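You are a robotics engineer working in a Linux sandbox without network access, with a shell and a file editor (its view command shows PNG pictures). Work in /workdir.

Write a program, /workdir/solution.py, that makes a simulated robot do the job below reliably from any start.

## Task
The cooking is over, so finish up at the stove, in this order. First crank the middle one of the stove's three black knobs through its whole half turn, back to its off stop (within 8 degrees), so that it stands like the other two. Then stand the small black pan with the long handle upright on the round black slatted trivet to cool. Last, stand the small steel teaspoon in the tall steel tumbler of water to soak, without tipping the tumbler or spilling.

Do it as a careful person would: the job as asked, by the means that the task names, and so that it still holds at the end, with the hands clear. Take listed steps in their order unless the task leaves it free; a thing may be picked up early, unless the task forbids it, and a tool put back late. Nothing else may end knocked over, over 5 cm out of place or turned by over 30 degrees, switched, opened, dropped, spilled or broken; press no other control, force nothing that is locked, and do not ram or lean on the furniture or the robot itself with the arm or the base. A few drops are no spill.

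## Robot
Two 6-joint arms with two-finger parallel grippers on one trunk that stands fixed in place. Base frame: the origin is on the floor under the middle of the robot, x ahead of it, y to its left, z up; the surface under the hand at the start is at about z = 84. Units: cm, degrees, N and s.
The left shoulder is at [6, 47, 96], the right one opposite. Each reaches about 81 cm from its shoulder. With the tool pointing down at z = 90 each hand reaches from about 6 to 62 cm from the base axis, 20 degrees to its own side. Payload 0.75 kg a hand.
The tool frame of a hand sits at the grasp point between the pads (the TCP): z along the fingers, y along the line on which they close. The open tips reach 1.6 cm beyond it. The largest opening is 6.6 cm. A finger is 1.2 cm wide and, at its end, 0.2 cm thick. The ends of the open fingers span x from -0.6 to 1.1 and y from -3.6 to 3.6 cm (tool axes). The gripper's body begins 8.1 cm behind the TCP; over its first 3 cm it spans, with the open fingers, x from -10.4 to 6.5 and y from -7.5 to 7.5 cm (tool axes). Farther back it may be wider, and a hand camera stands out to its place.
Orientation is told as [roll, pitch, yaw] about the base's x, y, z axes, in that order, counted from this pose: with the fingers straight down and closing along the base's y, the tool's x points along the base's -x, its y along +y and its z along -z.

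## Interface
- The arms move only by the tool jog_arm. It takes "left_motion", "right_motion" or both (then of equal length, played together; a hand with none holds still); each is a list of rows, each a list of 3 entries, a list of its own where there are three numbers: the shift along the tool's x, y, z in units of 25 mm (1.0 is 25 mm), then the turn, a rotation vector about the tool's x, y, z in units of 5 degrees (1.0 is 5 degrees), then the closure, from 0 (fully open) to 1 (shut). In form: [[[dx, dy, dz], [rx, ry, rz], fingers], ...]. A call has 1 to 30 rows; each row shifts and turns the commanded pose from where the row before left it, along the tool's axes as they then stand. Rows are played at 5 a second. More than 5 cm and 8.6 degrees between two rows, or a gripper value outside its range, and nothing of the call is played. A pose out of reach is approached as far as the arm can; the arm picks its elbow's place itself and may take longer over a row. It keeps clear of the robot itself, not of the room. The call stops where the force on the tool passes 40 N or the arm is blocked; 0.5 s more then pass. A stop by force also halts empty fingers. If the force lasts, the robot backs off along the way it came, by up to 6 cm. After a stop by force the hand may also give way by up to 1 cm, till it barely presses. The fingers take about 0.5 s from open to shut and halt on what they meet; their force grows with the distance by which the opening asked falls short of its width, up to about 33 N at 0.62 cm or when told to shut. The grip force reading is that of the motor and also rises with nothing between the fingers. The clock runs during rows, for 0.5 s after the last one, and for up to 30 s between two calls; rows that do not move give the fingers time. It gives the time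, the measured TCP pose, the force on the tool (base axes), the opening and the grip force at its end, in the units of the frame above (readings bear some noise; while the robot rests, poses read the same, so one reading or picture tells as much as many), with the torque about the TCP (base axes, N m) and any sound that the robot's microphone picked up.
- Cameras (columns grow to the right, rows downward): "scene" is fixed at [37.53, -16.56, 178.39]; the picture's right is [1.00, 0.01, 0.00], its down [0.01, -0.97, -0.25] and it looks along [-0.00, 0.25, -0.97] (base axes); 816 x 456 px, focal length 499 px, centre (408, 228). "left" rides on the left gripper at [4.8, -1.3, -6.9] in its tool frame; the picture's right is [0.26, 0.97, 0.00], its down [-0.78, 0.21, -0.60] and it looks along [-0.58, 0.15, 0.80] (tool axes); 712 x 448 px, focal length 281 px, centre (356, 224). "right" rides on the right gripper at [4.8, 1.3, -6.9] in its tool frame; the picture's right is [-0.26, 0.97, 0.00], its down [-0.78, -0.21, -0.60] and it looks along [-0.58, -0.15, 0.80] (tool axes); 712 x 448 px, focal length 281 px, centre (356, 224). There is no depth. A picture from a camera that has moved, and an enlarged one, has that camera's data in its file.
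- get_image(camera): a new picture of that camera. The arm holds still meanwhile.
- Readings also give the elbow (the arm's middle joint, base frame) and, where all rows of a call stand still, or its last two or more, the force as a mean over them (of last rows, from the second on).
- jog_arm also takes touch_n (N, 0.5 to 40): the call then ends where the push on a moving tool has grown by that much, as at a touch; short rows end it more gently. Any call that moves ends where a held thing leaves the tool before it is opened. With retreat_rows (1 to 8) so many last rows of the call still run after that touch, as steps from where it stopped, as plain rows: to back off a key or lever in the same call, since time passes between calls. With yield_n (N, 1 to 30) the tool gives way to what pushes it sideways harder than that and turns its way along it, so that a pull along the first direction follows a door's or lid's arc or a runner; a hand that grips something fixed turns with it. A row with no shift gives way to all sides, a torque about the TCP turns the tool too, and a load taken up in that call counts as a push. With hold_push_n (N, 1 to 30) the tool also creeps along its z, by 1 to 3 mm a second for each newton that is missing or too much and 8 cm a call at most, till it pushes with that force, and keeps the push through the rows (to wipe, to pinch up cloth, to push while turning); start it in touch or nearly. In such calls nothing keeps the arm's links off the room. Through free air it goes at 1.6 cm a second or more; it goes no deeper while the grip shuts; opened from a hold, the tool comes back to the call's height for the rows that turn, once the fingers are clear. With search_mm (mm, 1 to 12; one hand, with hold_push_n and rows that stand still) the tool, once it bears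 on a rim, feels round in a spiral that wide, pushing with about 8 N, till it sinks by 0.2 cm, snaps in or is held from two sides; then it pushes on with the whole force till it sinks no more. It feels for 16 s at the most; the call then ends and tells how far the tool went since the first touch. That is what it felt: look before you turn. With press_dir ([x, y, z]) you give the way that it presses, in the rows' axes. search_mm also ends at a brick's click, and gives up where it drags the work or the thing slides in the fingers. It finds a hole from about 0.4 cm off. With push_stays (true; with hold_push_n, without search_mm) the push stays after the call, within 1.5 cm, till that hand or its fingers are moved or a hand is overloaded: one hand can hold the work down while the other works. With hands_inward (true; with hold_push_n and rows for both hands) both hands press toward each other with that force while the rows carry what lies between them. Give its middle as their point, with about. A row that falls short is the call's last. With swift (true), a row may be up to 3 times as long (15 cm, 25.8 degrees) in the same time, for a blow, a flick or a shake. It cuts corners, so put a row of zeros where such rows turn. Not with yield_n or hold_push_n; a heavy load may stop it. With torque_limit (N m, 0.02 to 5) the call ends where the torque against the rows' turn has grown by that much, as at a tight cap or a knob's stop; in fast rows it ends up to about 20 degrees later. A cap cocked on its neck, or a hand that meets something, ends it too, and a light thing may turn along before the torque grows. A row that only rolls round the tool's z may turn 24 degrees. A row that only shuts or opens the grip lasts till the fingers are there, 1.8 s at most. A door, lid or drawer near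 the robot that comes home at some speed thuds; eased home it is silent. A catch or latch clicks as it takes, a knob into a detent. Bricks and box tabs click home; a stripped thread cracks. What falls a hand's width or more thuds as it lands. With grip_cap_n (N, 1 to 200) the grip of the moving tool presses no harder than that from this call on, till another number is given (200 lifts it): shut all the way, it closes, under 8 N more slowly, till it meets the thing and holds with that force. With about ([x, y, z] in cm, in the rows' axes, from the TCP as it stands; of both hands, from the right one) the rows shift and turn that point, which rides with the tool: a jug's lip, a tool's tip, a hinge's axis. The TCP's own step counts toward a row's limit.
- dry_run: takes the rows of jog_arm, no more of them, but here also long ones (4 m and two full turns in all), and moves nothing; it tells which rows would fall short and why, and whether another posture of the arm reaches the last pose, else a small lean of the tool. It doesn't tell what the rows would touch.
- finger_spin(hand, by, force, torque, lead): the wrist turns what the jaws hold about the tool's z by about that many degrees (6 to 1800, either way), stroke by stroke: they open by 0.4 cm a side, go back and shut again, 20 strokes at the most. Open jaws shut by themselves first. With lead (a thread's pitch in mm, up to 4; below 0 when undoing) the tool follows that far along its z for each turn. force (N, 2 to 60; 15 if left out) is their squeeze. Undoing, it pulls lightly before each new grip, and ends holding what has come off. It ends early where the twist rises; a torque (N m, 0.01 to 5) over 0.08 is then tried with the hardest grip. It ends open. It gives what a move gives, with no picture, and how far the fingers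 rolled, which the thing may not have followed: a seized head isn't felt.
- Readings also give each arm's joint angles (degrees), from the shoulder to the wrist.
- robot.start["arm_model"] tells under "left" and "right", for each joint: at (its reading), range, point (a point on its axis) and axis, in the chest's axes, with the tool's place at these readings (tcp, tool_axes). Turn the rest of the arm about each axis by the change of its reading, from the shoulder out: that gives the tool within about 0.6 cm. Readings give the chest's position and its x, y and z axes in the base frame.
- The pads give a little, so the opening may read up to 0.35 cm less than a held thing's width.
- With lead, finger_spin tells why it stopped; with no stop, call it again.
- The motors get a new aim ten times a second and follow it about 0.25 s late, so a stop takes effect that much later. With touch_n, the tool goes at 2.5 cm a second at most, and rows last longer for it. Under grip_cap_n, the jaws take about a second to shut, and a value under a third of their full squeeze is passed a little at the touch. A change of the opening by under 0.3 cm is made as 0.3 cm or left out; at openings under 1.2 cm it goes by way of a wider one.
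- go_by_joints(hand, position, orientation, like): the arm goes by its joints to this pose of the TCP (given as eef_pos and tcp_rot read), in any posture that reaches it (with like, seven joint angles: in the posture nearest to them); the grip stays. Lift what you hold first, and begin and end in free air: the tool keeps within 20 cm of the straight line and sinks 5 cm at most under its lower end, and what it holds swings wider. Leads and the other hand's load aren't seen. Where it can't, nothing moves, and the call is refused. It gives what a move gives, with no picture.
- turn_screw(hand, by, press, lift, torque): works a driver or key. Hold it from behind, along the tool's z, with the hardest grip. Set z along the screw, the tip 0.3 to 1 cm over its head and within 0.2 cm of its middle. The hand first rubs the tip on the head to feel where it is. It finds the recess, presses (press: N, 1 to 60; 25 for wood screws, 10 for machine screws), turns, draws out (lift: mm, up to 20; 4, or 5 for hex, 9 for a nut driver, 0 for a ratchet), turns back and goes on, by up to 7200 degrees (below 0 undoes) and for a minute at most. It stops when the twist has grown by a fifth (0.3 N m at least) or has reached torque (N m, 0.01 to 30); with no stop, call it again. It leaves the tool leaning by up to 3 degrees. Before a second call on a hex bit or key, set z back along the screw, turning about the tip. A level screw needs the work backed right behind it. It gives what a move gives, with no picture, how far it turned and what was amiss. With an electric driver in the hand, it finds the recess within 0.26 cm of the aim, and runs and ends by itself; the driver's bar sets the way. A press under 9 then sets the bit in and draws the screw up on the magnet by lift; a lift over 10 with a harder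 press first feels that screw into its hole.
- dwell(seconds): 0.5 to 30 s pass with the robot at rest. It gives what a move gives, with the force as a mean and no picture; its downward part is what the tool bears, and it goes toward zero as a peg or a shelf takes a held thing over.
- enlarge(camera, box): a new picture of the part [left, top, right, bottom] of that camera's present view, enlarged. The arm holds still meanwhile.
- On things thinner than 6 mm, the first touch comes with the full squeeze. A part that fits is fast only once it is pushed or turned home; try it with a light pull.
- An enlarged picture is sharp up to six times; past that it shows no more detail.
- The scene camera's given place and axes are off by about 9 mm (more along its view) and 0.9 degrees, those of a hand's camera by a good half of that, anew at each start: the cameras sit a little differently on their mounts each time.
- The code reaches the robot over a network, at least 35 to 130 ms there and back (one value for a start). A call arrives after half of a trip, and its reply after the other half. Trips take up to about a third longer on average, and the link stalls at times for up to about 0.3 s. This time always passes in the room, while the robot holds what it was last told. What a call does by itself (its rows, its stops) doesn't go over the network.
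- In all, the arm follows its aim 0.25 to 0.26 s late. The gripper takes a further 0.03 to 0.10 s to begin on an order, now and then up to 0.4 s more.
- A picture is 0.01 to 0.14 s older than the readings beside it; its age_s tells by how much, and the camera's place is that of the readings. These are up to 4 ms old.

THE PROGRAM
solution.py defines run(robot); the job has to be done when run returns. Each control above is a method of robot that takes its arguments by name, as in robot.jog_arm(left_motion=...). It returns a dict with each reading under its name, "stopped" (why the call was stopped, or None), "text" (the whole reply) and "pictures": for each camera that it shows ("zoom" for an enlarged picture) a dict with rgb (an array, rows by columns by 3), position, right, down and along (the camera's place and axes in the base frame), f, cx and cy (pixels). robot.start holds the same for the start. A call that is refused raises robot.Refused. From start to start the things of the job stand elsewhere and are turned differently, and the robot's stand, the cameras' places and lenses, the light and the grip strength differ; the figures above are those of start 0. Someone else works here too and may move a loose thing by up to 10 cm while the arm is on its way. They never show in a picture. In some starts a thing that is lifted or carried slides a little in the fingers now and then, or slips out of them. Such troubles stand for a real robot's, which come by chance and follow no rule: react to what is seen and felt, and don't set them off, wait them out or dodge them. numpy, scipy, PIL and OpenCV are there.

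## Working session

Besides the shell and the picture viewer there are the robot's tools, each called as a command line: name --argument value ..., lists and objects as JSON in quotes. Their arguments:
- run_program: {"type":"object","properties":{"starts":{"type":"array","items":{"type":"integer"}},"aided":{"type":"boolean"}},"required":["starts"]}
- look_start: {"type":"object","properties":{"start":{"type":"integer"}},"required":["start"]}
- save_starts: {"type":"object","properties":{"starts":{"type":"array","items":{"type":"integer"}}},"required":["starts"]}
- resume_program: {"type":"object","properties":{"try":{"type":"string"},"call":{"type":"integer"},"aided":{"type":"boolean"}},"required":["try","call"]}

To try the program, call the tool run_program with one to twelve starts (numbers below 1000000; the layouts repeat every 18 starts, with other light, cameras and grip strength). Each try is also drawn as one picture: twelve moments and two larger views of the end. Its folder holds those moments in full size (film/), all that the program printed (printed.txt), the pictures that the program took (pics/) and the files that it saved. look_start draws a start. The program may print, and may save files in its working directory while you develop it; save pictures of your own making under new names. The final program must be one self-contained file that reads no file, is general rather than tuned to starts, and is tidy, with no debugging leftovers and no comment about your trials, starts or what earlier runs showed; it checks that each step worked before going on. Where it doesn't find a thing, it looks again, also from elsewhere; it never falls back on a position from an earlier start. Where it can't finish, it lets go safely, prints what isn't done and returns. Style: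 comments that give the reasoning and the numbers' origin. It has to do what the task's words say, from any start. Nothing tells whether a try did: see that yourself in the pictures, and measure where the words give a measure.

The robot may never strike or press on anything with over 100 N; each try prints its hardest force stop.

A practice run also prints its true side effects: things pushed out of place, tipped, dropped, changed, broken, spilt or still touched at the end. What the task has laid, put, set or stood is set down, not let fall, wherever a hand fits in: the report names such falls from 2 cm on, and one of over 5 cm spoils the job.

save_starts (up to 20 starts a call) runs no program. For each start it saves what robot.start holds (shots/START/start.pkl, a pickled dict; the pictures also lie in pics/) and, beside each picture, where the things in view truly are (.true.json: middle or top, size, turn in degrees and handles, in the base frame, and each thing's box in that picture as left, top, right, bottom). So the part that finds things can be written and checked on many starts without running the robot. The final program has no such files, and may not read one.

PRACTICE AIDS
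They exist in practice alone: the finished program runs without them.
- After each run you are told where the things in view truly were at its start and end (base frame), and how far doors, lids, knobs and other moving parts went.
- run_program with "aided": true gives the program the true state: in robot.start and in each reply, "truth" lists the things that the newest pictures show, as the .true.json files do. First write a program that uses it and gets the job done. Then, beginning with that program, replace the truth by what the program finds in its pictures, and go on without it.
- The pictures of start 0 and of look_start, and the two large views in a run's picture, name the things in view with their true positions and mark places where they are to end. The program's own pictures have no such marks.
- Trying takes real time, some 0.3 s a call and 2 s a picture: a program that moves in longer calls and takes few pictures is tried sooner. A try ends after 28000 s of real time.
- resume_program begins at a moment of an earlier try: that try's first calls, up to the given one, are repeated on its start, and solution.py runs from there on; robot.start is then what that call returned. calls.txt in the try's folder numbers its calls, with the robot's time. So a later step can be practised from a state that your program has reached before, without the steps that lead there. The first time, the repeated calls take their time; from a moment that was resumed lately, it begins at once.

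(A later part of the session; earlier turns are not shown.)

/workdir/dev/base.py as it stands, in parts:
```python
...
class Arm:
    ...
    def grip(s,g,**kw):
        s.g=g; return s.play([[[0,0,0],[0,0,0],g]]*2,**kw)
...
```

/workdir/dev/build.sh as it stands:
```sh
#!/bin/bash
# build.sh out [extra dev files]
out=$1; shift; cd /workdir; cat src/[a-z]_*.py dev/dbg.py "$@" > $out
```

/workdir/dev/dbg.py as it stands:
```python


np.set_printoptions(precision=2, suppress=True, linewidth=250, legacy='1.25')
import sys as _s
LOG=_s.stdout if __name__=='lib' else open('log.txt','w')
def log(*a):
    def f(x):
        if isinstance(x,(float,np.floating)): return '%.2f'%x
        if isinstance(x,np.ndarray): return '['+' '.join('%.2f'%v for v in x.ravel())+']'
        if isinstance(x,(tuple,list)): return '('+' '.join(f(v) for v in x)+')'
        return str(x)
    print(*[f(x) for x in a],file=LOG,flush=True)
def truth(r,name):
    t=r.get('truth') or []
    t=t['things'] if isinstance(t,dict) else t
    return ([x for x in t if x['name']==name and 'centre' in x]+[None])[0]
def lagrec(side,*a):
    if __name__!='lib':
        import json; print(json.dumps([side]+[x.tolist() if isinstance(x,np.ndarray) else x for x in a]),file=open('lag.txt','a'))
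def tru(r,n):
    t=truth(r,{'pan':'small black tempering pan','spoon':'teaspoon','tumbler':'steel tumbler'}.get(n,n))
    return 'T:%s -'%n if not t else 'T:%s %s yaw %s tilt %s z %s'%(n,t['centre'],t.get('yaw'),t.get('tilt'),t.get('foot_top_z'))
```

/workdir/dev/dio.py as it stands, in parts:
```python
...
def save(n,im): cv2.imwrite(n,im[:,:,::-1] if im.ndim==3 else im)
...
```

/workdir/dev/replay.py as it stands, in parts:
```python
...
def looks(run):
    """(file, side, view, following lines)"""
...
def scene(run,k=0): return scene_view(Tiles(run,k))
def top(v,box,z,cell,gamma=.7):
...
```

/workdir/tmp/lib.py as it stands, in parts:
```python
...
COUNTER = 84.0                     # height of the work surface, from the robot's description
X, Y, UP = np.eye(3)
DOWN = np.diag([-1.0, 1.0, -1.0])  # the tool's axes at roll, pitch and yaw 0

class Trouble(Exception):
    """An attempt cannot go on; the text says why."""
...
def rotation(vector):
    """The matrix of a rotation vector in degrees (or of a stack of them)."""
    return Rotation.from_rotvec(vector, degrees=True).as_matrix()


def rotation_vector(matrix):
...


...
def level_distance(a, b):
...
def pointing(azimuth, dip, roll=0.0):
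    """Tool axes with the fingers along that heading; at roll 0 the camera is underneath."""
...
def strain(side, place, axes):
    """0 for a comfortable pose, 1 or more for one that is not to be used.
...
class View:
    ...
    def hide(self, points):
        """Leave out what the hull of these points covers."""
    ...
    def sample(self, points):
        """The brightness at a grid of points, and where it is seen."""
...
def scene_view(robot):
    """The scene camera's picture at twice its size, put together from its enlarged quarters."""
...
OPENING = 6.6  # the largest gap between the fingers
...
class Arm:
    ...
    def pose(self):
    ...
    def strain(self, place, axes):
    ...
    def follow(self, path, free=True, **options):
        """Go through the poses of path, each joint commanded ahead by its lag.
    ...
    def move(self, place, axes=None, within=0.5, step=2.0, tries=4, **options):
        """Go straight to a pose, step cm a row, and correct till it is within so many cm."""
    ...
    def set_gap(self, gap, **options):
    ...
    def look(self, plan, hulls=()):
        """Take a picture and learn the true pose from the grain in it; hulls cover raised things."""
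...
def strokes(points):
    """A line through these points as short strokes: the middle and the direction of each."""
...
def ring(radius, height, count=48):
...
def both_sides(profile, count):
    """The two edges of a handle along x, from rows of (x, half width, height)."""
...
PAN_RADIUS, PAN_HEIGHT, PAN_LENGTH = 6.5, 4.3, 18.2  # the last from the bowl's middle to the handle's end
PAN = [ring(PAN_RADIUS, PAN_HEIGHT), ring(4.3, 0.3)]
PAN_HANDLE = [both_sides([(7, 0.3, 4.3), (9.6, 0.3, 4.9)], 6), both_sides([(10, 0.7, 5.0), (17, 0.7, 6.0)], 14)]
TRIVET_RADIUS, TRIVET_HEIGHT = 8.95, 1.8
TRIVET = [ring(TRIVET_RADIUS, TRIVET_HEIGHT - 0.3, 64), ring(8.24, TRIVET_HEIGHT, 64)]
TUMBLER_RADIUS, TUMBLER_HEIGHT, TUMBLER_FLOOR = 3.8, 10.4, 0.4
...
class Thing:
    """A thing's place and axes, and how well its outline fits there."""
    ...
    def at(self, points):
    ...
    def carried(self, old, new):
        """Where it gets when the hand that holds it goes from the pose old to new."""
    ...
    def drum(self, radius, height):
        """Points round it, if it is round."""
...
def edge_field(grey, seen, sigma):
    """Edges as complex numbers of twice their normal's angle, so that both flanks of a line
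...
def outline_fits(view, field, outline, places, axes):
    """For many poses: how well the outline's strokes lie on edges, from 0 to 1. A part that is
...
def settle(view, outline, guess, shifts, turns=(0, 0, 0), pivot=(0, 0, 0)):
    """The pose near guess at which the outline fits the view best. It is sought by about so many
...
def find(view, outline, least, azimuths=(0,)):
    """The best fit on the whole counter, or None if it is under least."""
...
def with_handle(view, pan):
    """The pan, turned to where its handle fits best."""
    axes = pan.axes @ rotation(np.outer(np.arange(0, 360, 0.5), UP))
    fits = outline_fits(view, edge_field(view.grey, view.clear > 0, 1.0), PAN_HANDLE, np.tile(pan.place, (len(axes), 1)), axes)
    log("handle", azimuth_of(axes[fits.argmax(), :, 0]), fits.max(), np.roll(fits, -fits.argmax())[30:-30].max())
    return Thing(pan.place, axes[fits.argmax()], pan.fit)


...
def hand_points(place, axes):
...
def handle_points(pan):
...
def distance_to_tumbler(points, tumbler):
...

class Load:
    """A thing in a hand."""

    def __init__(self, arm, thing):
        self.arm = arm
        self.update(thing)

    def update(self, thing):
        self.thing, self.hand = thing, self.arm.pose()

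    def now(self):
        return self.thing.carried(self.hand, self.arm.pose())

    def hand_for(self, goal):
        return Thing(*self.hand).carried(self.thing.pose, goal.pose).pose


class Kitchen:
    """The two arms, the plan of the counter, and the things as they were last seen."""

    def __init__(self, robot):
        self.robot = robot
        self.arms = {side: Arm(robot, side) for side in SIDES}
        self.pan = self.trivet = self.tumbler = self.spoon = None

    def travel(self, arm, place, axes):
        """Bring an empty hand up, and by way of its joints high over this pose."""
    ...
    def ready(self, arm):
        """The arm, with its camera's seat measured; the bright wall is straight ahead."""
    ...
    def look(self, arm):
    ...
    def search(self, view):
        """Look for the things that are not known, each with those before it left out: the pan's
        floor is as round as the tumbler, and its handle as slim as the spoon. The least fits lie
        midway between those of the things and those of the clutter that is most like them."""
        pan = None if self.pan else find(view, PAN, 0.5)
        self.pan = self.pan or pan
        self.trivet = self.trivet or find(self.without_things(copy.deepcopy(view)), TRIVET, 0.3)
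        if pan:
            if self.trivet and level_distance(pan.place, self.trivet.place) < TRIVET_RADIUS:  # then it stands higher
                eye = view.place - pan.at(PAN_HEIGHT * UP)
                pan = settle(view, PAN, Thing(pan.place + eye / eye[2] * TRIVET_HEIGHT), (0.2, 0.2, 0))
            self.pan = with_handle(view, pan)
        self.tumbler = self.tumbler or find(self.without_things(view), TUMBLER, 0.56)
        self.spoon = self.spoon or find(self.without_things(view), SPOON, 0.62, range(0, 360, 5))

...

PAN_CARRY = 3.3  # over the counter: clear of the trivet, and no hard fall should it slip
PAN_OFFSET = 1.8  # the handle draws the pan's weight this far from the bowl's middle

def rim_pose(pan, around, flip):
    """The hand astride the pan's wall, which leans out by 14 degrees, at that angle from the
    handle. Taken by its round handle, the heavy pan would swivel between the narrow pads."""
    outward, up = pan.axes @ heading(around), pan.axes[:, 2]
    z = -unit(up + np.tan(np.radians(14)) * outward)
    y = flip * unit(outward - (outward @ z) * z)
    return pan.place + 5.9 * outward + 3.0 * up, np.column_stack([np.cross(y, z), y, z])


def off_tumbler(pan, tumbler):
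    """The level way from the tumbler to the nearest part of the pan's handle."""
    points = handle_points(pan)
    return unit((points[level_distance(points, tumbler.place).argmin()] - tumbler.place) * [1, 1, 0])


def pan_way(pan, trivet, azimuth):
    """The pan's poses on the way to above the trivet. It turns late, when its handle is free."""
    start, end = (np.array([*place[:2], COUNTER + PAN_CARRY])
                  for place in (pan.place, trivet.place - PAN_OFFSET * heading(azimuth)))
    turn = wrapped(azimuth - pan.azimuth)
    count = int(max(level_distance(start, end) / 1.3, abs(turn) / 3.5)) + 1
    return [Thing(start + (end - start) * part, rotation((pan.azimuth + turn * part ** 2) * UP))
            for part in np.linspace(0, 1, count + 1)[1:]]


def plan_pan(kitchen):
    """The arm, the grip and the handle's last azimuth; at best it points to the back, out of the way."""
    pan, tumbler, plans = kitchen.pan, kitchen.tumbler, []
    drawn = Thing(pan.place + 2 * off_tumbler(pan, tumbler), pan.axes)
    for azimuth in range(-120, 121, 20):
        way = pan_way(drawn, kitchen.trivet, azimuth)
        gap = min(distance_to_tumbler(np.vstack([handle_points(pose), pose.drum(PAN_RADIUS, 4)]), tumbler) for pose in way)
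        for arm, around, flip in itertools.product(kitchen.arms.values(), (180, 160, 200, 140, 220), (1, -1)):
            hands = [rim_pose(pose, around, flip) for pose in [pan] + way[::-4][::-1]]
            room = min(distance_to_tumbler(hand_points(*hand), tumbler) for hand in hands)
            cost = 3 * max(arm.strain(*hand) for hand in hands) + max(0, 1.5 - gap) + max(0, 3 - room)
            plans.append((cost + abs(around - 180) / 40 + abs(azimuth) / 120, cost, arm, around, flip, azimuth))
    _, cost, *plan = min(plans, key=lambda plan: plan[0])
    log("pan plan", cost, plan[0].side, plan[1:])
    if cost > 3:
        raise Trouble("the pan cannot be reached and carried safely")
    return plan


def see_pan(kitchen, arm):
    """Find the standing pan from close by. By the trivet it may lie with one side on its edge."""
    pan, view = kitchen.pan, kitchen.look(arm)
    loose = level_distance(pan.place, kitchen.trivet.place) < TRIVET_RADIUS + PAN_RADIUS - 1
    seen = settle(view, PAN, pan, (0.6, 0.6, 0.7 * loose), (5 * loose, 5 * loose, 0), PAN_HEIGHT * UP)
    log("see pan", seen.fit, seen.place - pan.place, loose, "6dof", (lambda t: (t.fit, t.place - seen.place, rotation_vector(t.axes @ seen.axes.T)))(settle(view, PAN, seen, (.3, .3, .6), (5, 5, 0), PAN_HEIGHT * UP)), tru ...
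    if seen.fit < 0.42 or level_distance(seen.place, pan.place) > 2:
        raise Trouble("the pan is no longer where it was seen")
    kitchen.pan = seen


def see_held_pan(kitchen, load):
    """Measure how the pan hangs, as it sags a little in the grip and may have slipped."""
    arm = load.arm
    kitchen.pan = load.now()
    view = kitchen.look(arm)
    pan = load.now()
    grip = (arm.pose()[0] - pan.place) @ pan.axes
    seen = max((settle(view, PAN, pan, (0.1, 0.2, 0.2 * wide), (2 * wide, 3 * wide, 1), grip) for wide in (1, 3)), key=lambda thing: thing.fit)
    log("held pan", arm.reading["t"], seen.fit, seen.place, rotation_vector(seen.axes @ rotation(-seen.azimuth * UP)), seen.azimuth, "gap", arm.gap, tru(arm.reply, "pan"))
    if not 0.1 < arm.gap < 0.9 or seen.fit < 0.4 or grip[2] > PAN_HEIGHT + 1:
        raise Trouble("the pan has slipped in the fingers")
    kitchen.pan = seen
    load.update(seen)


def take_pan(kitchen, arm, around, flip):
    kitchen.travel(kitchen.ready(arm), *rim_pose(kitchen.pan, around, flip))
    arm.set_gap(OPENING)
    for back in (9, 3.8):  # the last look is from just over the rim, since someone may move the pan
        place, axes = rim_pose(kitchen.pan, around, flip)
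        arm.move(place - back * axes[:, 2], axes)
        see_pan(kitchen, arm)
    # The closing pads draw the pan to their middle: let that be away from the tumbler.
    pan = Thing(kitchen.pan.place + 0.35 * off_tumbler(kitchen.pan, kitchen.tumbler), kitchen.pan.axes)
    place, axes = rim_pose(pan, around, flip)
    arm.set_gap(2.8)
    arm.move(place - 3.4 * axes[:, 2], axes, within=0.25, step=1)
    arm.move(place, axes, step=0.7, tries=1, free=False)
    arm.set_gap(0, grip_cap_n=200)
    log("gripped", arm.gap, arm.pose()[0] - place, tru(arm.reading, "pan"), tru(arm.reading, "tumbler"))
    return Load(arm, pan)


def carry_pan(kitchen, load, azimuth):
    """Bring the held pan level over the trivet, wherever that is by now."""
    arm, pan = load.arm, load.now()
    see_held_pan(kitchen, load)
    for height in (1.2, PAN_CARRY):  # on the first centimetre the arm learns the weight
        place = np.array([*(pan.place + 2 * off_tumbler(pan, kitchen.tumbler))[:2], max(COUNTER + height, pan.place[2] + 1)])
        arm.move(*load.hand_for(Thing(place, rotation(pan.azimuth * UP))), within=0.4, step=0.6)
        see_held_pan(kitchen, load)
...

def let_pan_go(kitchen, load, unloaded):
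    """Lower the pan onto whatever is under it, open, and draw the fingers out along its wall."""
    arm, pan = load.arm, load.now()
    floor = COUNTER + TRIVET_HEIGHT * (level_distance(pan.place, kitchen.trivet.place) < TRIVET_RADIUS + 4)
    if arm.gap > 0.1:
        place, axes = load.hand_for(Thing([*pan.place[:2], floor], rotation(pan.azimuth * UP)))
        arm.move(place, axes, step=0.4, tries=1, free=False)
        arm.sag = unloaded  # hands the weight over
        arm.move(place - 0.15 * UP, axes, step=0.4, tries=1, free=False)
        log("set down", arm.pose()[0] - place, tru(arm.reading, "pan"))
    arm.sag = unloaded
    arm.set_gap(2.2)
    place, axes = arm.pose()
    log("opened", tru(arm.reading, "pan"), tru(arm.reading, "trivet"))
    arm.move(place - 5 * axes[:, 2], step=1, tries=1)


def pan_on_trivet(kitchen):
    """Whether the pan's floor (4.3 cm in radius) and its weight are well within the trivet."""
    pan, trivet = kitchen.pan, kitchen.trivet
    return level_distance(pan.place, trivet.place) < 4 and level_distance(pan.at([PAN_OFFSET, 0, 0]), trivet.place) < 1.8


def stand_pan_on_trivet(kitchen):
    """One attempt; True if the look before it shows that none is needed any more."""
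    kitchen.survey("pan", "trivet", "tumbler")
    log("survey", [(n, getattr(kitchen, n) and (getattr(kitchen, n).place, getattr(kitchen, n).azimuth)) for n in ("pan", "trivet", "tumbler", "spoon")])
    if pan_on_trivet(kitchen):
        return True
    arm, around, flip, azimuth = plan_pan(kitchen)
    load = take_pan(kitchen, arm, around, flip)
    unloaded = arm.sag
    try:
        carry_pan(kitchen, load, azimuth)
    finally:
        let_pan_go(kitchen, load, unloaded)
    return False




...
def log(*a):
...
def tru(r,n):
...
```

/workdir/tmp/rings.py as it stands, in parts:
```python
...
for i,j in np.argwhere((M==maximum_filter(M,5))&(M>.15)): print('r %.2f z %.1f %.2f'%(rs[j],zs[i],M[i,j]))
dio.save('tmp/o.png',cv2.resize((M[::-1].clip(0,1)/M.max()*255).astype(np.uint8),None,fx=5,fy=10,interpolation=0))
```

```bash
cd /workdir && python3 - <<'E'
s=open('src/f_things.py').read()
s=s.replace("PAN = [ring(PAN_RADIUS, PAN_HEIGHT), ring(4.3, 0.3)]","PAN = [ring(PAN_RADIUS - 0.05, PAN_HEIGHT), ring(5.65, 1.7), ring(4.3, 0.55)]  # rim, bend of the wall, floor")
open('src/f_things.py','w').write(s)
s=open('src/g_kitchen.py').read()
a,b=s.index('class Load:'),s.index('class Kitchen:')
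s=s[:a]+'''class Load:
    """A thing in a hand, kept in tool axes: as it was gripped, and as it was last seen."""

    def __init__(self, arm, thing):
        self.arm = arm
        self.gripped = self.seen = thing.carried(arm.pose(), ORIGIN)

    def update(self, thing):
        self.seen = thing.carried(self.arm.pose(), ORIGIN)

    def now(self):
        return self.seen.carried(ORIGIN, self.arm.pose())

    def unslipped(self):
        return self.gripped.carried(ORIGIN, self.arm.pose())

    def hand_for(self, goal):
        return Thing(*ORIGIN).carried(self.seen.pose, goal.pose).pose


'''+s[b:]
open('src/g_kitchen.py','w').write(s)
s=open('src/a_head.py').read()
s=s.replace("DOWN = np.diag","ORIGIN = np.zeros(3), np.eye(3)    # a pose is a place and a matrix of axes\nDOWN = np.diag")
open('src/a_head.py','w').write(s)

s=open('src/i_pan.py').read()
a,b=s.index('def off_tumbler'),s.index('def pan_way')
s=s[:a]+'''def towed(pan, tumbler):
    """The pan drawn back along its handle till that has room beside the tumbler. The pads turn
    the pan by some degrees as they shut, which swings the handle's end by centimetres."""
    tow = np.clip(2.2 - distance_to_tumbler(handle_points(pan), tumbler), 0, 2.5)
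    return Thing(pan.at(-tow * X), pan.axes)


'''+s[b:]
a,b=s.index('def plan_pan'),s.index('def see_pan')
s=s[:a]+'''def plan_pan(kitchen):
    """The arm, its way round, and the handle's last azimuth: at best to the back, out of the way."""
    pan, tumbler, plans = kitchen.pan, kitchen.tumbler, []
    for azimuth in range(-180, 180, 20):
        way = pan_way(towed(pan, tumbler), kitchen.trivet, azimuth)
        gap = min(distance_to_tumbler(np.vstack([handle_points(pose), pose.drum(PAN_RADIUS, 4)]), tumbler) for pose in way)
        for arm, flip in itertools.product(kitchen.arms.values(), (1, -1)):
            hands = [rim_pose(pose, flip) for pose in [pan] + way[::-3]]
            room = min(distance_to_tumbler(hand_points(*hand), tumbler) for hand in hands)
            risk = 3 * max(arm.strain(*hand) for hand in hands) + max(0, 1.5 - gap) + max(0, 3 - room)
            plans.append((risk + abs(azimuth) / 120, risk, arm, flip, azimuth))
    _, risk, *plan = min(plans, key=lambda plan: plan[0])
    log("pan plan", risk, plan[0].side, plan[1:])
    if risk > 3:
        raise Trouble("the pan cannot be reached and carried safely")
    return plan


'''+s[b:]
a,b=s.index('def rim_pose'),s.index('def towed')
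s=s[:a]+'''def rim_pose(pan, flip):
    """The hand astride the pan's wall, which leans out by 14 degrees, opposite the handle. Taken
    by that round handle, the heavy pan would swivel between the narrow pads."""
    return pan.at(PAN_GRIP), pan.axes @ pointing(0, 90 - 14, 90 * flip)


'''+s[b:]
s=s.replace("PAN_CARRY = 3.3  #","PAN_GRIP = np.array([-5.9, 0, 3.0])\nPAN_CARRY = 3.4  #")
a,b=s.index('def see_held_pan'),s.index('def let_pan_go')
s=s[:a]+'''def see_held_pan(kitchen, load):
    """Measure how the pan has sagged and swung about the pads. Only its floor shows well now."""
    arm = load.arm
    kitchen.pan = load.now()
    view = kitchen.look(arm)
    seen = settle(view, PAN[2:], load.unslipped(), (0, 0, 0), (0, 5, 4), PAN_GRIP)
    turn = rotation_vector(load.unslipped().axes.T @ seen.axes)
    log("held pan", arm.reading["t"], seen.fit, seen.place, turn, "tilt", np.degrees(np.arccos(seen.axes[2, 2])), seen.azimuth, "gap", arm.gap, tru(arm.reply, "pan"))
    if arm.gap < 0.1 or seen.fit < 0.35 or np.abs(turn).max() > 16:
        raise Trouble("the pan has slipped in the fingers")
    kitchen.pan = seen
    load.update(seen)


def take_pan(kitchen, arm, flip):
    kitchen.travel(kitchen.ready(arm), *rim_pose(kitchen.pan, flip))
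    arm.set_gap(OPENING)
    for back in (9, 3.8):  # the last look is from just over the rim, since someone may move the pan
        place, axes = rim_pose(kitchen.pan, flip)
        arm.move(place - back * axes[:, 2], axes)
        see_pan(kitchen, arm)
    place, axes = rim_pose(kitchen.pan, flip)
    arm.set_gap(3)
    arm.move(place - 3.4 * axes[:, 2], axes, within=0.25, step=1)
    arm.move(place, axes, step=0.7, tries=1, free=False)
    pan = towed(kitchen.pan, kitchen.tumbler)
    arm.move(pan.at(PAN_GRIP - 1.2 * X * (pan.place != kitchen.pan.place).any()), step=0.4, tries=1, free=False)  # the inner finger tows
    arm.move(pan.at(PAN_GRIP), step=0.4, tries=1, free=False)
    arm.set_gap(0, grip_cap_n=200)
    kitchen.pan = pan
    seen = settle(kitchen.look(arm), PAN[2:], pan, (0.3, 0, 0), (0, 0, 5), PAN_GRIP)
    log("gripped", arm.gap, seen.fit, seen.place - pan.place, seen.azimuth, tru(arm.reply, "pan"), tru(arm.reply, "tumbler"))
    return Load(arm, seen if seen.fit > 0.35 else pan)


def carry_pan(kitchen, load, azimuth):
    """Bring the held pan level over the trivet, wherever that is by now."""
    arm, pan = load.arm, load.now()
    if not 0.1 < arm.gap < 1:
        raise Trouble("the fingers did not get the pan's wall")
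    for height in (pan.place[2] + 1.2, COUNTER + PAN_CARRY):  # on the first centimetre the arm learns the weight
        arm.move(*load.hand_for(Thing([*pan.place[:2], height], rotation(pan.azimuth * UP))), within=0.35, step=0.6)
        see_held_pan(kitchen, load)
    for _ in range(3):
        way = pan_way(load.now(), kitchen.trivet, azimuth)
        for first in range(0, len(way), 9):
            arm.follow([load.hand_for(pose) for pose in way[first:first + 9]])
            see_held_pan(kitchen, load)
        view = scene_view(kitchen.robot)
        view.hide(kitchen.pan.drum(PAN_RADIUS + 0.3, PAN_HEIGHT))
        trivet = find(view, TRIVET, 0.42)
        log("trivet at hover", trivet and (trivet.place - kitchen.trivet.place, trivet.fit))
        if not trivet or level_distance(trivet.place, kitchen.trivet.place) < 1:
            return
        kitchen.trivet = trivet


'''+s[b:]
s=s.replace("arm, around, flip, azimuth = plan_pan","arm, flip, azimuth = plan_pan").replace("take_pan(kitchen, arm, around, flip)","take_pan(kitchen, arm, flip)")
s=s.replace(''', loose, "6dof", (lambda t: (t.fit, t.place - seen.place, rotation_vector(t.axes @ seen.axes.T)))(settle(view, PAN, seen, (.3, .3, .6), (5, 5, 0), PAN_HEIGHT * UP)),''',', loose,')
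open('src/i_pan.py','w').write(s)
E
dev/build.sh tmp/lib.py; python3 tmp/pp.py; python3 - <<'E'
import sys; sys.path[:0]=['/workdir/dev','/workdir/tmp']
import os; os.chdir('/workdir')
from replay import *
def lg(*a):
    if a[0]=='find': print('%s %.2f/%.2f'%(a[1][0][0].round(1),a[1][0][1],a[1][1][1]),end=' ')
    if a[0]=='handle': print('h %.0f %.2f/%.2f'%a[1:],end=' ')
lib.log=lg
print(rim_pose(Thing([42,4,84],rotation(-90*UP)),1))
for r in sorted(glob.glob('runs/012_*'))+sorted(glob.glob('runs/021_*')):
    for k in ((1,) if '012' in r else (0,-1)):
        n=len(glob.glob(r+'/pics/*_zoom.png'))//4
        v=scene(r,k%n); K=Kitchen.__new__(Kitchen); K.pan=K.trivet=K.tumbler=K.spoon=None; print(r[5:].ljust(12),end=''); K.search(v); print()
E
```

```text
pan plan 0 left (1 0)
pan plan 0.92 left (1 0)
pan plan 0 left (1 0)
pan plan 0 left (-1 0)
pan plan 0 left (1 0)
pan plan 0 left (-1 0)
0.2670776844024658
pan plan 0 left (-1 0)
pan plan 2.10 left (1 0)
pan plan 0 left (1 0)
pan plan 0 left (-1 0)
pan plan 0 left (1 0)
pan plan 0 left (-1 0)
0.2970850467681885
(array([42. ,  9.9, 87. ]), array([[ 1.  ,  0.  ,  0.  ],
       [ 0.  , -0.97, -0.24],
       [-0.  ,  0.24, -0.97]]))
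012_start1  [42.9  7.7] 0.80/0.41 [38.8 31.7] 0.80/0.57 h -88 0.70/0.39 [ 44.8 -13.3] 0.80/0.64 [55.9  2. ] 0.91/0.48 
012_start10 [40.2  2.9] 0.65/0.37 [36.3 26.7] 0.77/0.50 h -89 0.58/0.41 [ 42.1 -18. ] 0.78/0.41 [54.4  3.2] 0.85/0.45 
012_start12 [43.8  2.9] 0.81/0.38 [40.1 27.3] 0.67/0.49 h -90 0.71/0.33 [ 45.2 -18.6] 0.82/0.38 [56.9 -3.3] 0.87/0.50 
012_start14 [45.3  9.3] 0.80/0.45 [41.6 33.5] 0.74/0.44 h -90 0.74/0.41 [ 46.9 -11.8] 0.82/0.57 [58.3  3.3] 0.90/0.50 
012_start4  [42.7  6.8] 0.75/0.45 [39.  31.1] 0.81/0.50 h -91 0.79/0.29 [ 44.5 -14.5] 0.67/0.67 [55.6  0.7] 0.74/0.50 
012_start5  [40.   3.6] 0.81/0.45 [36.1 27.3] 0.69/0.53 h -90 0.70/0.25 [ 41.8 -17.3] 0.81/0.48 [52.7 -2.3] 0.87/0.49 
012_start7  [42.3  3.8] 0.83/0.48 [38.3 27.9] 0.82/0.58 h -90 0.73/0.45 [ 43.8 -17.3] 0.83/0.40 [55.2 -2.1] 0.89/0.56 
012_start8  [43.7  4.9] 0.75/0.43 [39.9 29.1] 0.82/0.48 h -91 0.78/0.37 [ 45.3 -16.3] 0.62/0.51 [56.6 -1. ] 0.91/0.52 
021_start0  [41.9  2. ] 0.69/0.69 [37.8 25.9] 0.52/0.50 h -89 0.72/0.40 [ 44.  -18.6] 0.76/0.46 [54.7 -3.6] 0.81/0.54 
021_start0  [35.5 26.1] 0.67/0.35 [37.5 24.9] 0.51/0.37 h -22 0.72/0.58 [ 43.8 -18.5] 0.78/0.45 [54.7 -3.6] 0.82/0.54 
021_start1  [42.9  7.7] 0.80/0.42 [38.8 31.7] 0.80/0.57 h -88 0.69/0.40 [ 44.8 -13.3] 0.80/0.73 [55.9  2. ] 0.91/0.48 
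021_start1  [36.5 31.3] 0.71/0.38 [38.8 31.7] 0.75/0.52 h -7 0.60/0.44 [ 44.8 -13.4] 0.83/0.34 [55.9  2. ] 0.91/0.48 
021_start14 [45.3  9.3] 0.80/0.44 [41.6 33.5] 0.74/0.74 h -90 0.74/0.41 [ 46.9 -11.8] 0.82/0.60 [58.3  3.3] 0.90/0.51 
021_start14 [38.9 33.4] 0.73/0.37 [41.6 33.5] 0.65/0.24 h 7 0.73/0.51 [ 46.9 -11.8] 0.85/0.33 [58.3  3.3] 0.90/0.50 
021_start9  [42.9  5. ] 0.81/0.40 [38.7 28.7] 0.69/0.53 h -89 0.61/0.33 [ 44.9 -15.9] 0.82/0.79 [55.7 -0.6] 0.89/0.50 
021_start9  [36.4 29.1] 0.73/0.73 [38.7 28.8] 0.70/0.70 h -4 0.67/0.58 [ 44.9 -15.9] 0.82/0.33 [55.7 -0.6] 0.89/0.52 
```

```bash
cd /workdir && cat > tmp/rings2.py <<'E'
import sys; sys.path[:0]=['dev','tmp']
from replay import *
from scipy.ndimage import maximum_filter
lib.log=lambda *a:None
S=[];H=[];T=[];ims=[]
for r in sorted(glob.glob('runs/012_*'))+['runs/021_start0','runs/021_start9']:
    v=scene(r,1 if '012' in r else 0); K=Kitchen.__new__(Kitchen); K.pan=K.trivet=K.tumbler=K.spoon=None; K.search(copy.deepcopy(v)); S.append((v,K))
    if '012' in r: T.append(([x[2] for x in looks(r) if x[1]=='right'][-1],K))
def prof(v,t,rs,z,s): 
    f=edge_field(v.grey,v.clear>0,s); return np.array([outline_fits(v,f,[ring(r,z,96)],t.place[None],np.eye(3)[None])[0] for r in rs])
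rs=np.arange(7.8,9.5,.1); print('    ',*['%4.1f'%r for r in rs])
for v,K in S: print('triv',*['%4.0f'%(100*x) for x in prof(v,K.trivet,rs,1.5,.8)])
rs=np.arange(1.8,4.3,.1); print('    ',*['%4.1f'%r for r in rs])
for v,K in S: print('tumb',*['%4.0f'%(100*x) for x in prof(v,K.tumbler,rs,10.4,.8)])
row=[]
for r in ('021_start0','021_start9','021_start1'):
    v=scene('runs/'+r,len(glob.glob('runs/'+r+'/pics/*_zoom.png'))//4-1); row.append(top(v,(24,12,60,46),88,.07))
r2=[cv2.resize(top(v,(K.tumbler.place[0]-7,K.tumbler.place[1]-7,K.tumbler.place[0]+7,K.tumbler.place[1]+7),94.4,.05),(291,291)) for v,K in [S[i] for i in (0,4,5,7,8)]]
a=np.hstack(row); b=np.hstack(r2); dio.save('tmp/o.png',np.vstack([a[:,:b.shape[1]],b[:,:a.shape[1]]]))
E
python3 tmp/rings2.py
```

```text
      7.8  7.9  8.0  8.1  8.2  8.3  8.4  8.5  8.6  8.7  8.8  8.9  9.0  9.1  9.2  9.3  9.4
triv   -9   -6   18   45   62   67   46   17   17   39   57   80   86   74   39   24   25
triv    6   15   22   49   77   56   18    9   20   55   71   79   76   36    8    8   10
triv   -2   -3   -5   17   51   68   71   37   12    8   24   63   84   85   64   35   27
triv  -10  -12    1   26   52   70   60   18    6    9   42   72   84   78   45   28   24
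triv   -6   -2   21   47   64   73   61   32   12   19   52   83   93   91   67   29   17
triv   11   37   57   68   63   36   17    9   31   64   88   90   77   35   14   27   27
triv   -4    4   29   50   66   69   45   19   16   40   73   88   84   72   43   23   24
triv   10    4   25   49   65   62   34   14    7   19   50   80   92   79   49   28   23
triv   24   37   38   40   37   32   29   36   47   53   58   60   52   41   29   21   19
triv    4   24   45   59   60   41   20   15   38   59   75   82   72   48   27   25   27
      1.8  1.9  2.0  2.1  2.2  2.3  2.4  2.5  2.6  2.7  2.8  2.9  3.0  3.1  3.2  3.3  3.4  3.5  3.6  3.7  3.8  3.9  4.0  4.1  4.2
tumb   13    7    2    6    8   10   11   10    8   14   24   33   37   36   36   39   44   55   77   80   77   58   49   41   21
tumb    5    4    4    7   12   15   15   15   16   17   15   17   23   29   35   40   39   35   59   77   69   51   41   25    7
tumb   14   12    2    2    4    9   14   14   18   27   35   38   37   40   43   42   42   42   62   80   81   62   51   42   38
tumb    0    3    3    1    6    6    7    9   15   23   30   34   33   33   36   36   37   46   75   82   76   59   43   35   18
tumb   13   14   13   15   16   15   10    8    9    9    9    8   13   35   63   70   62   54   59   66   62   41   23    8   -5
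tumb    1    6   15   22   24   15   13   16   18   18   22   33   43   46   49   58   69   66   51   70   79   66   36    8   -3
tumb   12    3    1    6   10   13   15   17   21   26   30   34   33   32   34   40   40   49   70   81   78   60   46   38   25
tumb   17   22   26   19   18   27   39   41   35   35   36   41   42   50   59   48   52   47   41   53   55   40   18   -3   -3
tumb   22   18   17   23   28   30   27   40   54   55   47   43   34   39   47   53   61   62   51   61   82   60   15   -1   -3
tumb    1   13   22   19   12   10   14   18   20   27   36   40   41   42   45   56   69   66   56   75   80   70   42   15    3
```

View /workdir/tmp/o.png

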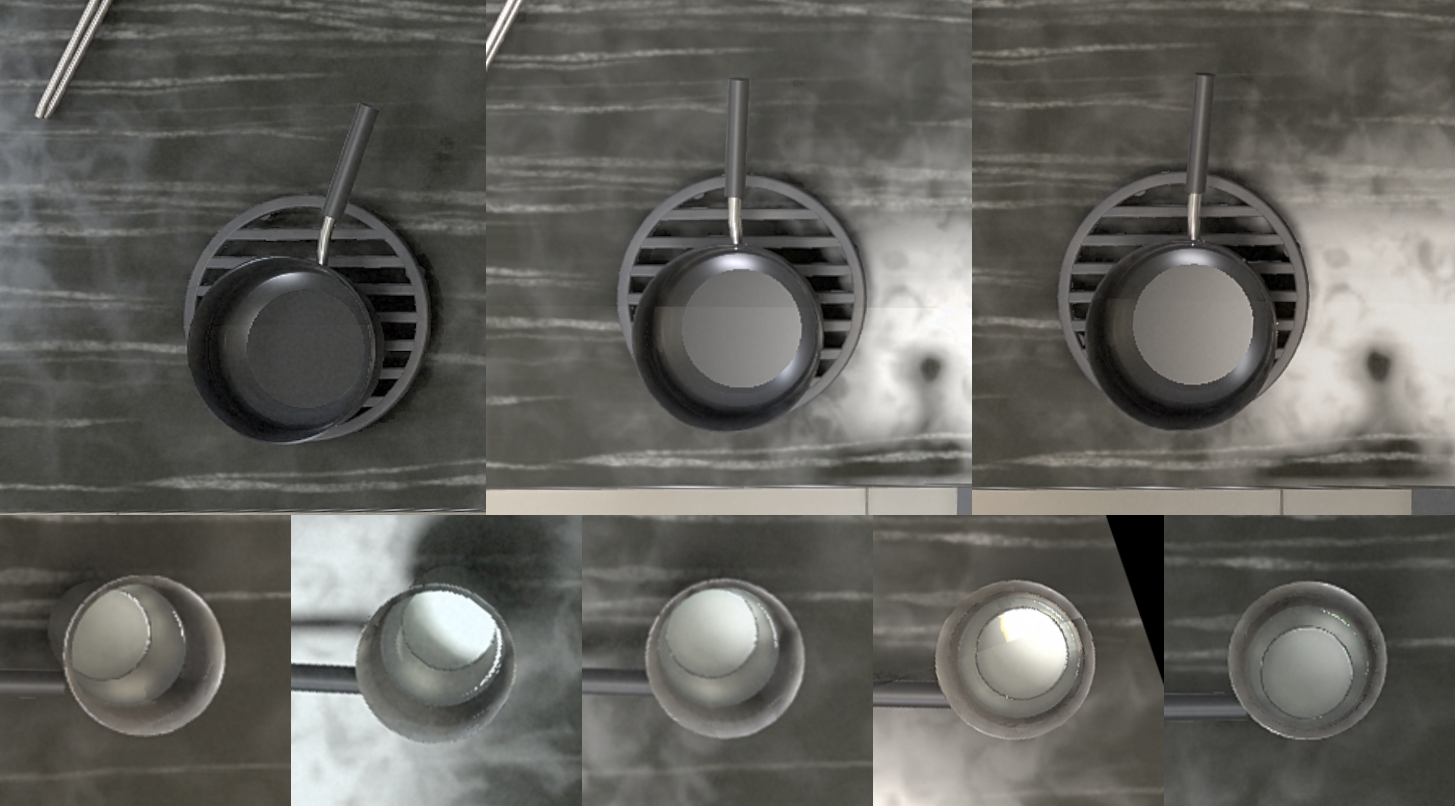

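```bash
cd /workdir && cat > tmp/rings3.py <<'E'
import sys; sys.path[:0]=['dev','tmp']
from replay import *
lib.log=lambda *a:None
S=[]
for r,k in [(r,1) for r in sorted(glob.glob('runs/012_*'))]+[('runs/021_start0',0),('runs/021_start0',2),('runs/021_start9',1),('runs/021_start1',2)]:
    v=scene(r,k); K=Kitchen.__new__(Kitchen); K.pan=K.trivet=K.tumbler=K.spoon=None; K.search(copy.deepcopy(v)); S.append((v,K,edge_field(v.grey,v.clear>0,.8)))
def sc(get,o): return np.array([outline_fits(v,f,o,get(K).place[None],get(K).axes[None])[0] for v,K,f in S])
print('floor'); 
for z in (0.2,.6,1): print(z,[(round(r,1),sc(lambda K:K.tumbler,[ring(r,z)]).mean().round(2)) for r in np.arange(2.2,2.9,.1)])
print('cap',[(round(x,1),sc(lambda K:K.pan,[strokes([(x,y,6.1) for y in (-.5,-.17,.17,.5)])]).mean().round(2)) for x in np.arange(16.6,18.4,.2)])
print('step',[(round(x,1),sc(lambda K:K.pan,[strokes([(x,y,5.2) for y in (-.5,-.17,.17,.5)])]).mean().round(2)) for x in np.arange(9,10.6,.2)])
for ro,zo,ri,zi in ((8.95,1.5,8.24,1.8),(8.95,1.2,8.24,1.2),(8.9,1.8,8.24,1.8),(8.95,1.5,8.2,1.5),(9,1.2,8.2,1.5),(8.95,.9,8.2,1.5)):
    o=[]
    for v,K,f in S:
        v=copy.deepcopy(v); v.hide(K.pan.drum(6.8,4.3)); t=find(v,[ring(ro,zo,64),ring(ri,zi,64)],0); o.append('%.2f'%t.fit+(' %s'%t.place[:2].round(1) if len(o) in(8,9) else ''))
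    print(ro,zo,ri,zi,*o)
E
python3 tmp/rings3.py
```

```text
floor
0.2 [(2.2, 0.22), (2.3, 0.24), (2.4, 0.26), (2.5, 0.29), (2.6, 0.32), (2.7, 0.33), (2.8, 0.25)]
0.6 [(2.2, 0.24), (2.3, 0.26), (2.4, 0.29), (2.5, 0.31), (2.6, 0.34), (2.7, 0.35), (2.8, 0.27)]
1 [(2.2, 0.26), (2.3, 0.28), (2.4, 0.32), (2.5, 0.35), (2.6, 0.35), (2.7, 0.32), (2.8, 0.26)]
cap [(16.6, -0.7), (16.8, -0.68), (17.0, -0.62), (17.2, -0.45), (17.4, -0.4), (17.6, -0.23), (17.8, -0.15), (18.0, 0.07), (18.2, 0.16)]
step [(9.0, -0.82), (9.2, -0.81), (9.4, -0.82), (9.6, -0.64), (9.8, -0.34), (10.0, -0.13), (10.2, -0.5), (10.4, -0.63)]
8.95 1.5 8.24 1.8 0.80 0.77 0.67 0.74 0.81 0.69 0.82 0.82 0.52 [37.8 25.9] 0.58 [37.6 25.7] 0.69 0.74
8.95 1.2 8.24 1.2 0.78 0.80 0.59 0.68 0.80 0.79 0.83 0.82 0.63 [37.7 25.8] 0.63 [37.6 25.9] 0.70 0.71
8.9 1.8 8.24 1.8 0.81 0.78 0.65 0.74 0.82 0.70 0.84 0.84 0.55 [37.8 25.4] 0.58 [37.6 25.6] 0.69 0.74
8.95 1.5 8.2 1.5 0.77 0.79 0.61 0.69 0.79 0.79 0.81 0.82 0.60 [37.7 25.7] 0.61 [37.6 25.7] 0.70 0.69
9 1.2 8.2 1.5 0.77 0.78 0.61 0.67 0.77 0.78 0.80 0.81 0.57 [37.7 25.7] 0.60 [37.6 25.8] 0.68 0.70
8.95 0.9 8.2 1.5 0.73 0.75 0.51 0.58 0.67 0.74 0.77 0.66 0.67 [37.8 25.9] 0.61 [37.7 25.9] 0.66 0.67
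```

```bash
cd /workdir && python3 - <<'E'
s=open('src/f_things.py').read()
s=s.replace("TRIVET = [ring(TRIVET_RADIUS, TRIVET_HEIGHT - 0.3, 64), ring(8.24, TRIVET_HEIGHT, 64)]","TRIVET = [ring(TRIVET_RADIUS, 1.3, 64), ring(8.24, 1.4, 64)]  # the edges of its hoop")
s=s.replace("PAN_HANDLE = [both_sides([(7, 0.3, 4.3), (9.6, 0.3, 4.9)], 6), both_sides([(10, 0.7, 5.0), (17, 0.7, 6.0)], 14)]","PAN_HANDLE = [both_sides([(10.2, 0.7, 5.0), (17.8, 0.7, 6.1)], 16)]")
open('src/f_things.py','w').write(s)
s=open('src/g_kitchen.py').read().replace("TUMBLER, 0.56)","TUMBLER, 0.52)"); open('src/g_kitchen.py','w').write(s)
s=open('src/i_pan.py').read()
a,b=s.index('def pan_on_trivet'),s.index('def stand_pan_on_trivet')
s=s[:a]+'''def pan_on_trivet(kitchen):
    """Whether the pan's floor (4.3 cm in radius) and its middle (5.9 cm toward the handle) are well within the trivet."""
    pan, trivet = kitchen.pan, kitchen.trivet
    return level_distance(pan.place, trivet.place) < 4.2 and level_distance(pan.at(5.9 * X), trivet.place) < 5.5


'''+s[b:]
open('src/i_pan.py','w').write(s)
E
dev/build.sh tmp/lib.py; cat > tmp/ft3.py <<'E'
import sys; sys.path[:0]=['dev','tmp']
from replay import *
def lg(*a):
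    if a[0]=='find': print('%s %.2f/%.2f'%(a[1][0][0].round(1),a[1][0][1],a[1][1][1]),end=' ')
    if a[0]=='handle': print('h %.0f %.2f/%.2f'%a[1:],end=' ')
lib.log=lg
for r in sorted(glob.glob('runs/012_*'))+sorted(glob.glob('runs/021_*')):
    for k in ((1,) if '012' in r else (0,-1)):
        n=len(glob.glob(r+'/pics/*_zoom.png'))//4
        v=scene(r,k%n); K=Kitchen.__new__(Kitchen); K.pan=K.trivet=K.tumbler=K.spoon=None; print(r[5:].ljust(12),end=''); K.search(v); print()
E
python3 tmp/ft3.py | cut -c1-12,36-85
```

```text
012_start1  38.7 31.9] 0.79/0.56 h -88 0.62/0.37 [ 44.8 -13.3]
012_start10 36.2 26.7] 0.80/0.50 h -93 0.46/0.40 [ 42.1 -18. ]
012_start12 40.1 27.4] 0.62/0.49 h -90 0.56/0.38 [ 45.2 -18.6]
012_start14 41.5 33.6] 0.71/0.58 h -90 0.57/0.47 [ 46.9 -11.8]
012_start4  38.9 31.3] 0.81/0.49 h -91 0.86/0.40 [ 44.5 -14.5]
012_start5  36.  27.4] 0.76/0.52 h -90 0.69/0.41 [ 41.8 -17.3]
012_start7  38.2 28. ] 0.83/0.56 h -90 0.66/0.44 [ 43.8 -17.3]
012_start8  39.9 29.2] 0.84/0.48 h -91 0.57/0.44 [ 45.3 -16.3]
021_start0  37.7 25.7] 0.58/0.49 h -89 0.54/0.43 [ 44.  -18.6]
021_start0  38.3 25.3] 0.51/0.49 h -22 0.67/0.62 [ 43.8 -18.5]
021_start1  38.7 31.9] 0.79/0.56 h -88 0.63/0.38 [ 44.8 -13.3]
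021_start1  38.7 31.8] 0.74/0.50 h 86 0.72/0.38 [ 44.8 -13.4] 
021_start14 41.5 33.6] 0.70/0.57 h -90 0.60/0.47 [ 46.9 -11.8]
021_start14 41.6 33.6] 0.65/0.23 h 7 0.65/0.62 [ 46.9 -11.8] 0
021_start9  38.7 28.8] 0.75/0.54 h -89 0.55/0.37 [ 44.9 -15.9]
021_start9  38.6 28.8] 0.72/0.72 h 86 0.66/0.48 [ 44.9 -15.9] 
```

```bash
cd /workdir && python3 - <<'E'
s=open('src/f_things.py').read()
s=s.replace("PAN_HANDLE = [both_sides([(10.2, 0.7, 5.0), (17.8, 0.7, 6.1)], 16)]","PAN_HANDLE = [both_sides([(7, 0.3, 4.3), (9.6, 0.3, 4.9)], 6), both_sides([(10.2, 0.7, 5.0), (17.8, 0.7, 6.1)], 14)]")
s=s.replace('''    """The pan, turned to where its handle fits best."""''','''    """The pan, turned to where its handle fits best: a bright steel neck, then a black grip."""''')
s=s.replace('''    log("handle",''','''    neck, grip = (view.sample(pan.place + (part[:, 0] * [1, 0, 1]) @ axes.transpose(0, 2, 1))[0].mean(1) for part in PAN_HANDLE)
    fits += 0.4 * np.tanh(neck - grip)
    log("handle",''')
open('src/f_things.py','w').write(s)
E
dev/build.sh tmp/lib.py; python3 tmp/ft3.py | cut -c1-12,35-78
```

```text
012_start1  [38.7 31.9] 0.79/0.56 h -88 1.03/0.40 [ 44.8
012_start10 [36.2 26.7] 0.80/0.50 h -89 0.94/0.41 [ 42.1
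012_start12 [40.1 27.4] 0.62/0.49 h -90 1.04/0.39 [ 45.2
012_start14 [41.5 33.6] 0.71/0.58 h -90 1.03/0.38 [ 46.9
012_start4  [38.9 31.3] 0.81/0.49 h -91 1.01/0.46 [ 44.5
012_start5  [36.  27.4] 0.76/0.52 h -90 0.92/0.41 [ 41.8
012_start7  [38.2 28. ] 0.83/0.56 h -90 1.05/0.53 [ 43.8
012_start8  [39.9 29.2] 0.84/0.48 h -91 0.99/0.41 [ 45.3
021_start0  [37.7 25.7] 0.58/0.49 h -89 0.97/0.52 [ 44. 
021_start0  [38.3 25.3] 0.51/0.49 h -22 0.98/0.70 [ 43.8
021_start1  [38.7 31.9] 0.79/0.56 h -88 1.03/0.41 [ 44.8
021_start1  [38.7 31.8] 0.74/0.50 h -7 0.84/0.54 [ 44.8 
021_start14 [41.5 33.6] 0.70/0.57 h -90 1.05/0.39 [ 46.9
021_start14 [41.6 33.6] 0.65/0.23 h 7 1.00/0.50 [ 46.9 -
021_start9  [38.7 28.8] 0.75/0.54 h -89 0.91/0.41 [ 44.9
021_start9  [38.6 28.8] 0.72/0.72 h -4 0.89/0.60 [ 44.9 
```

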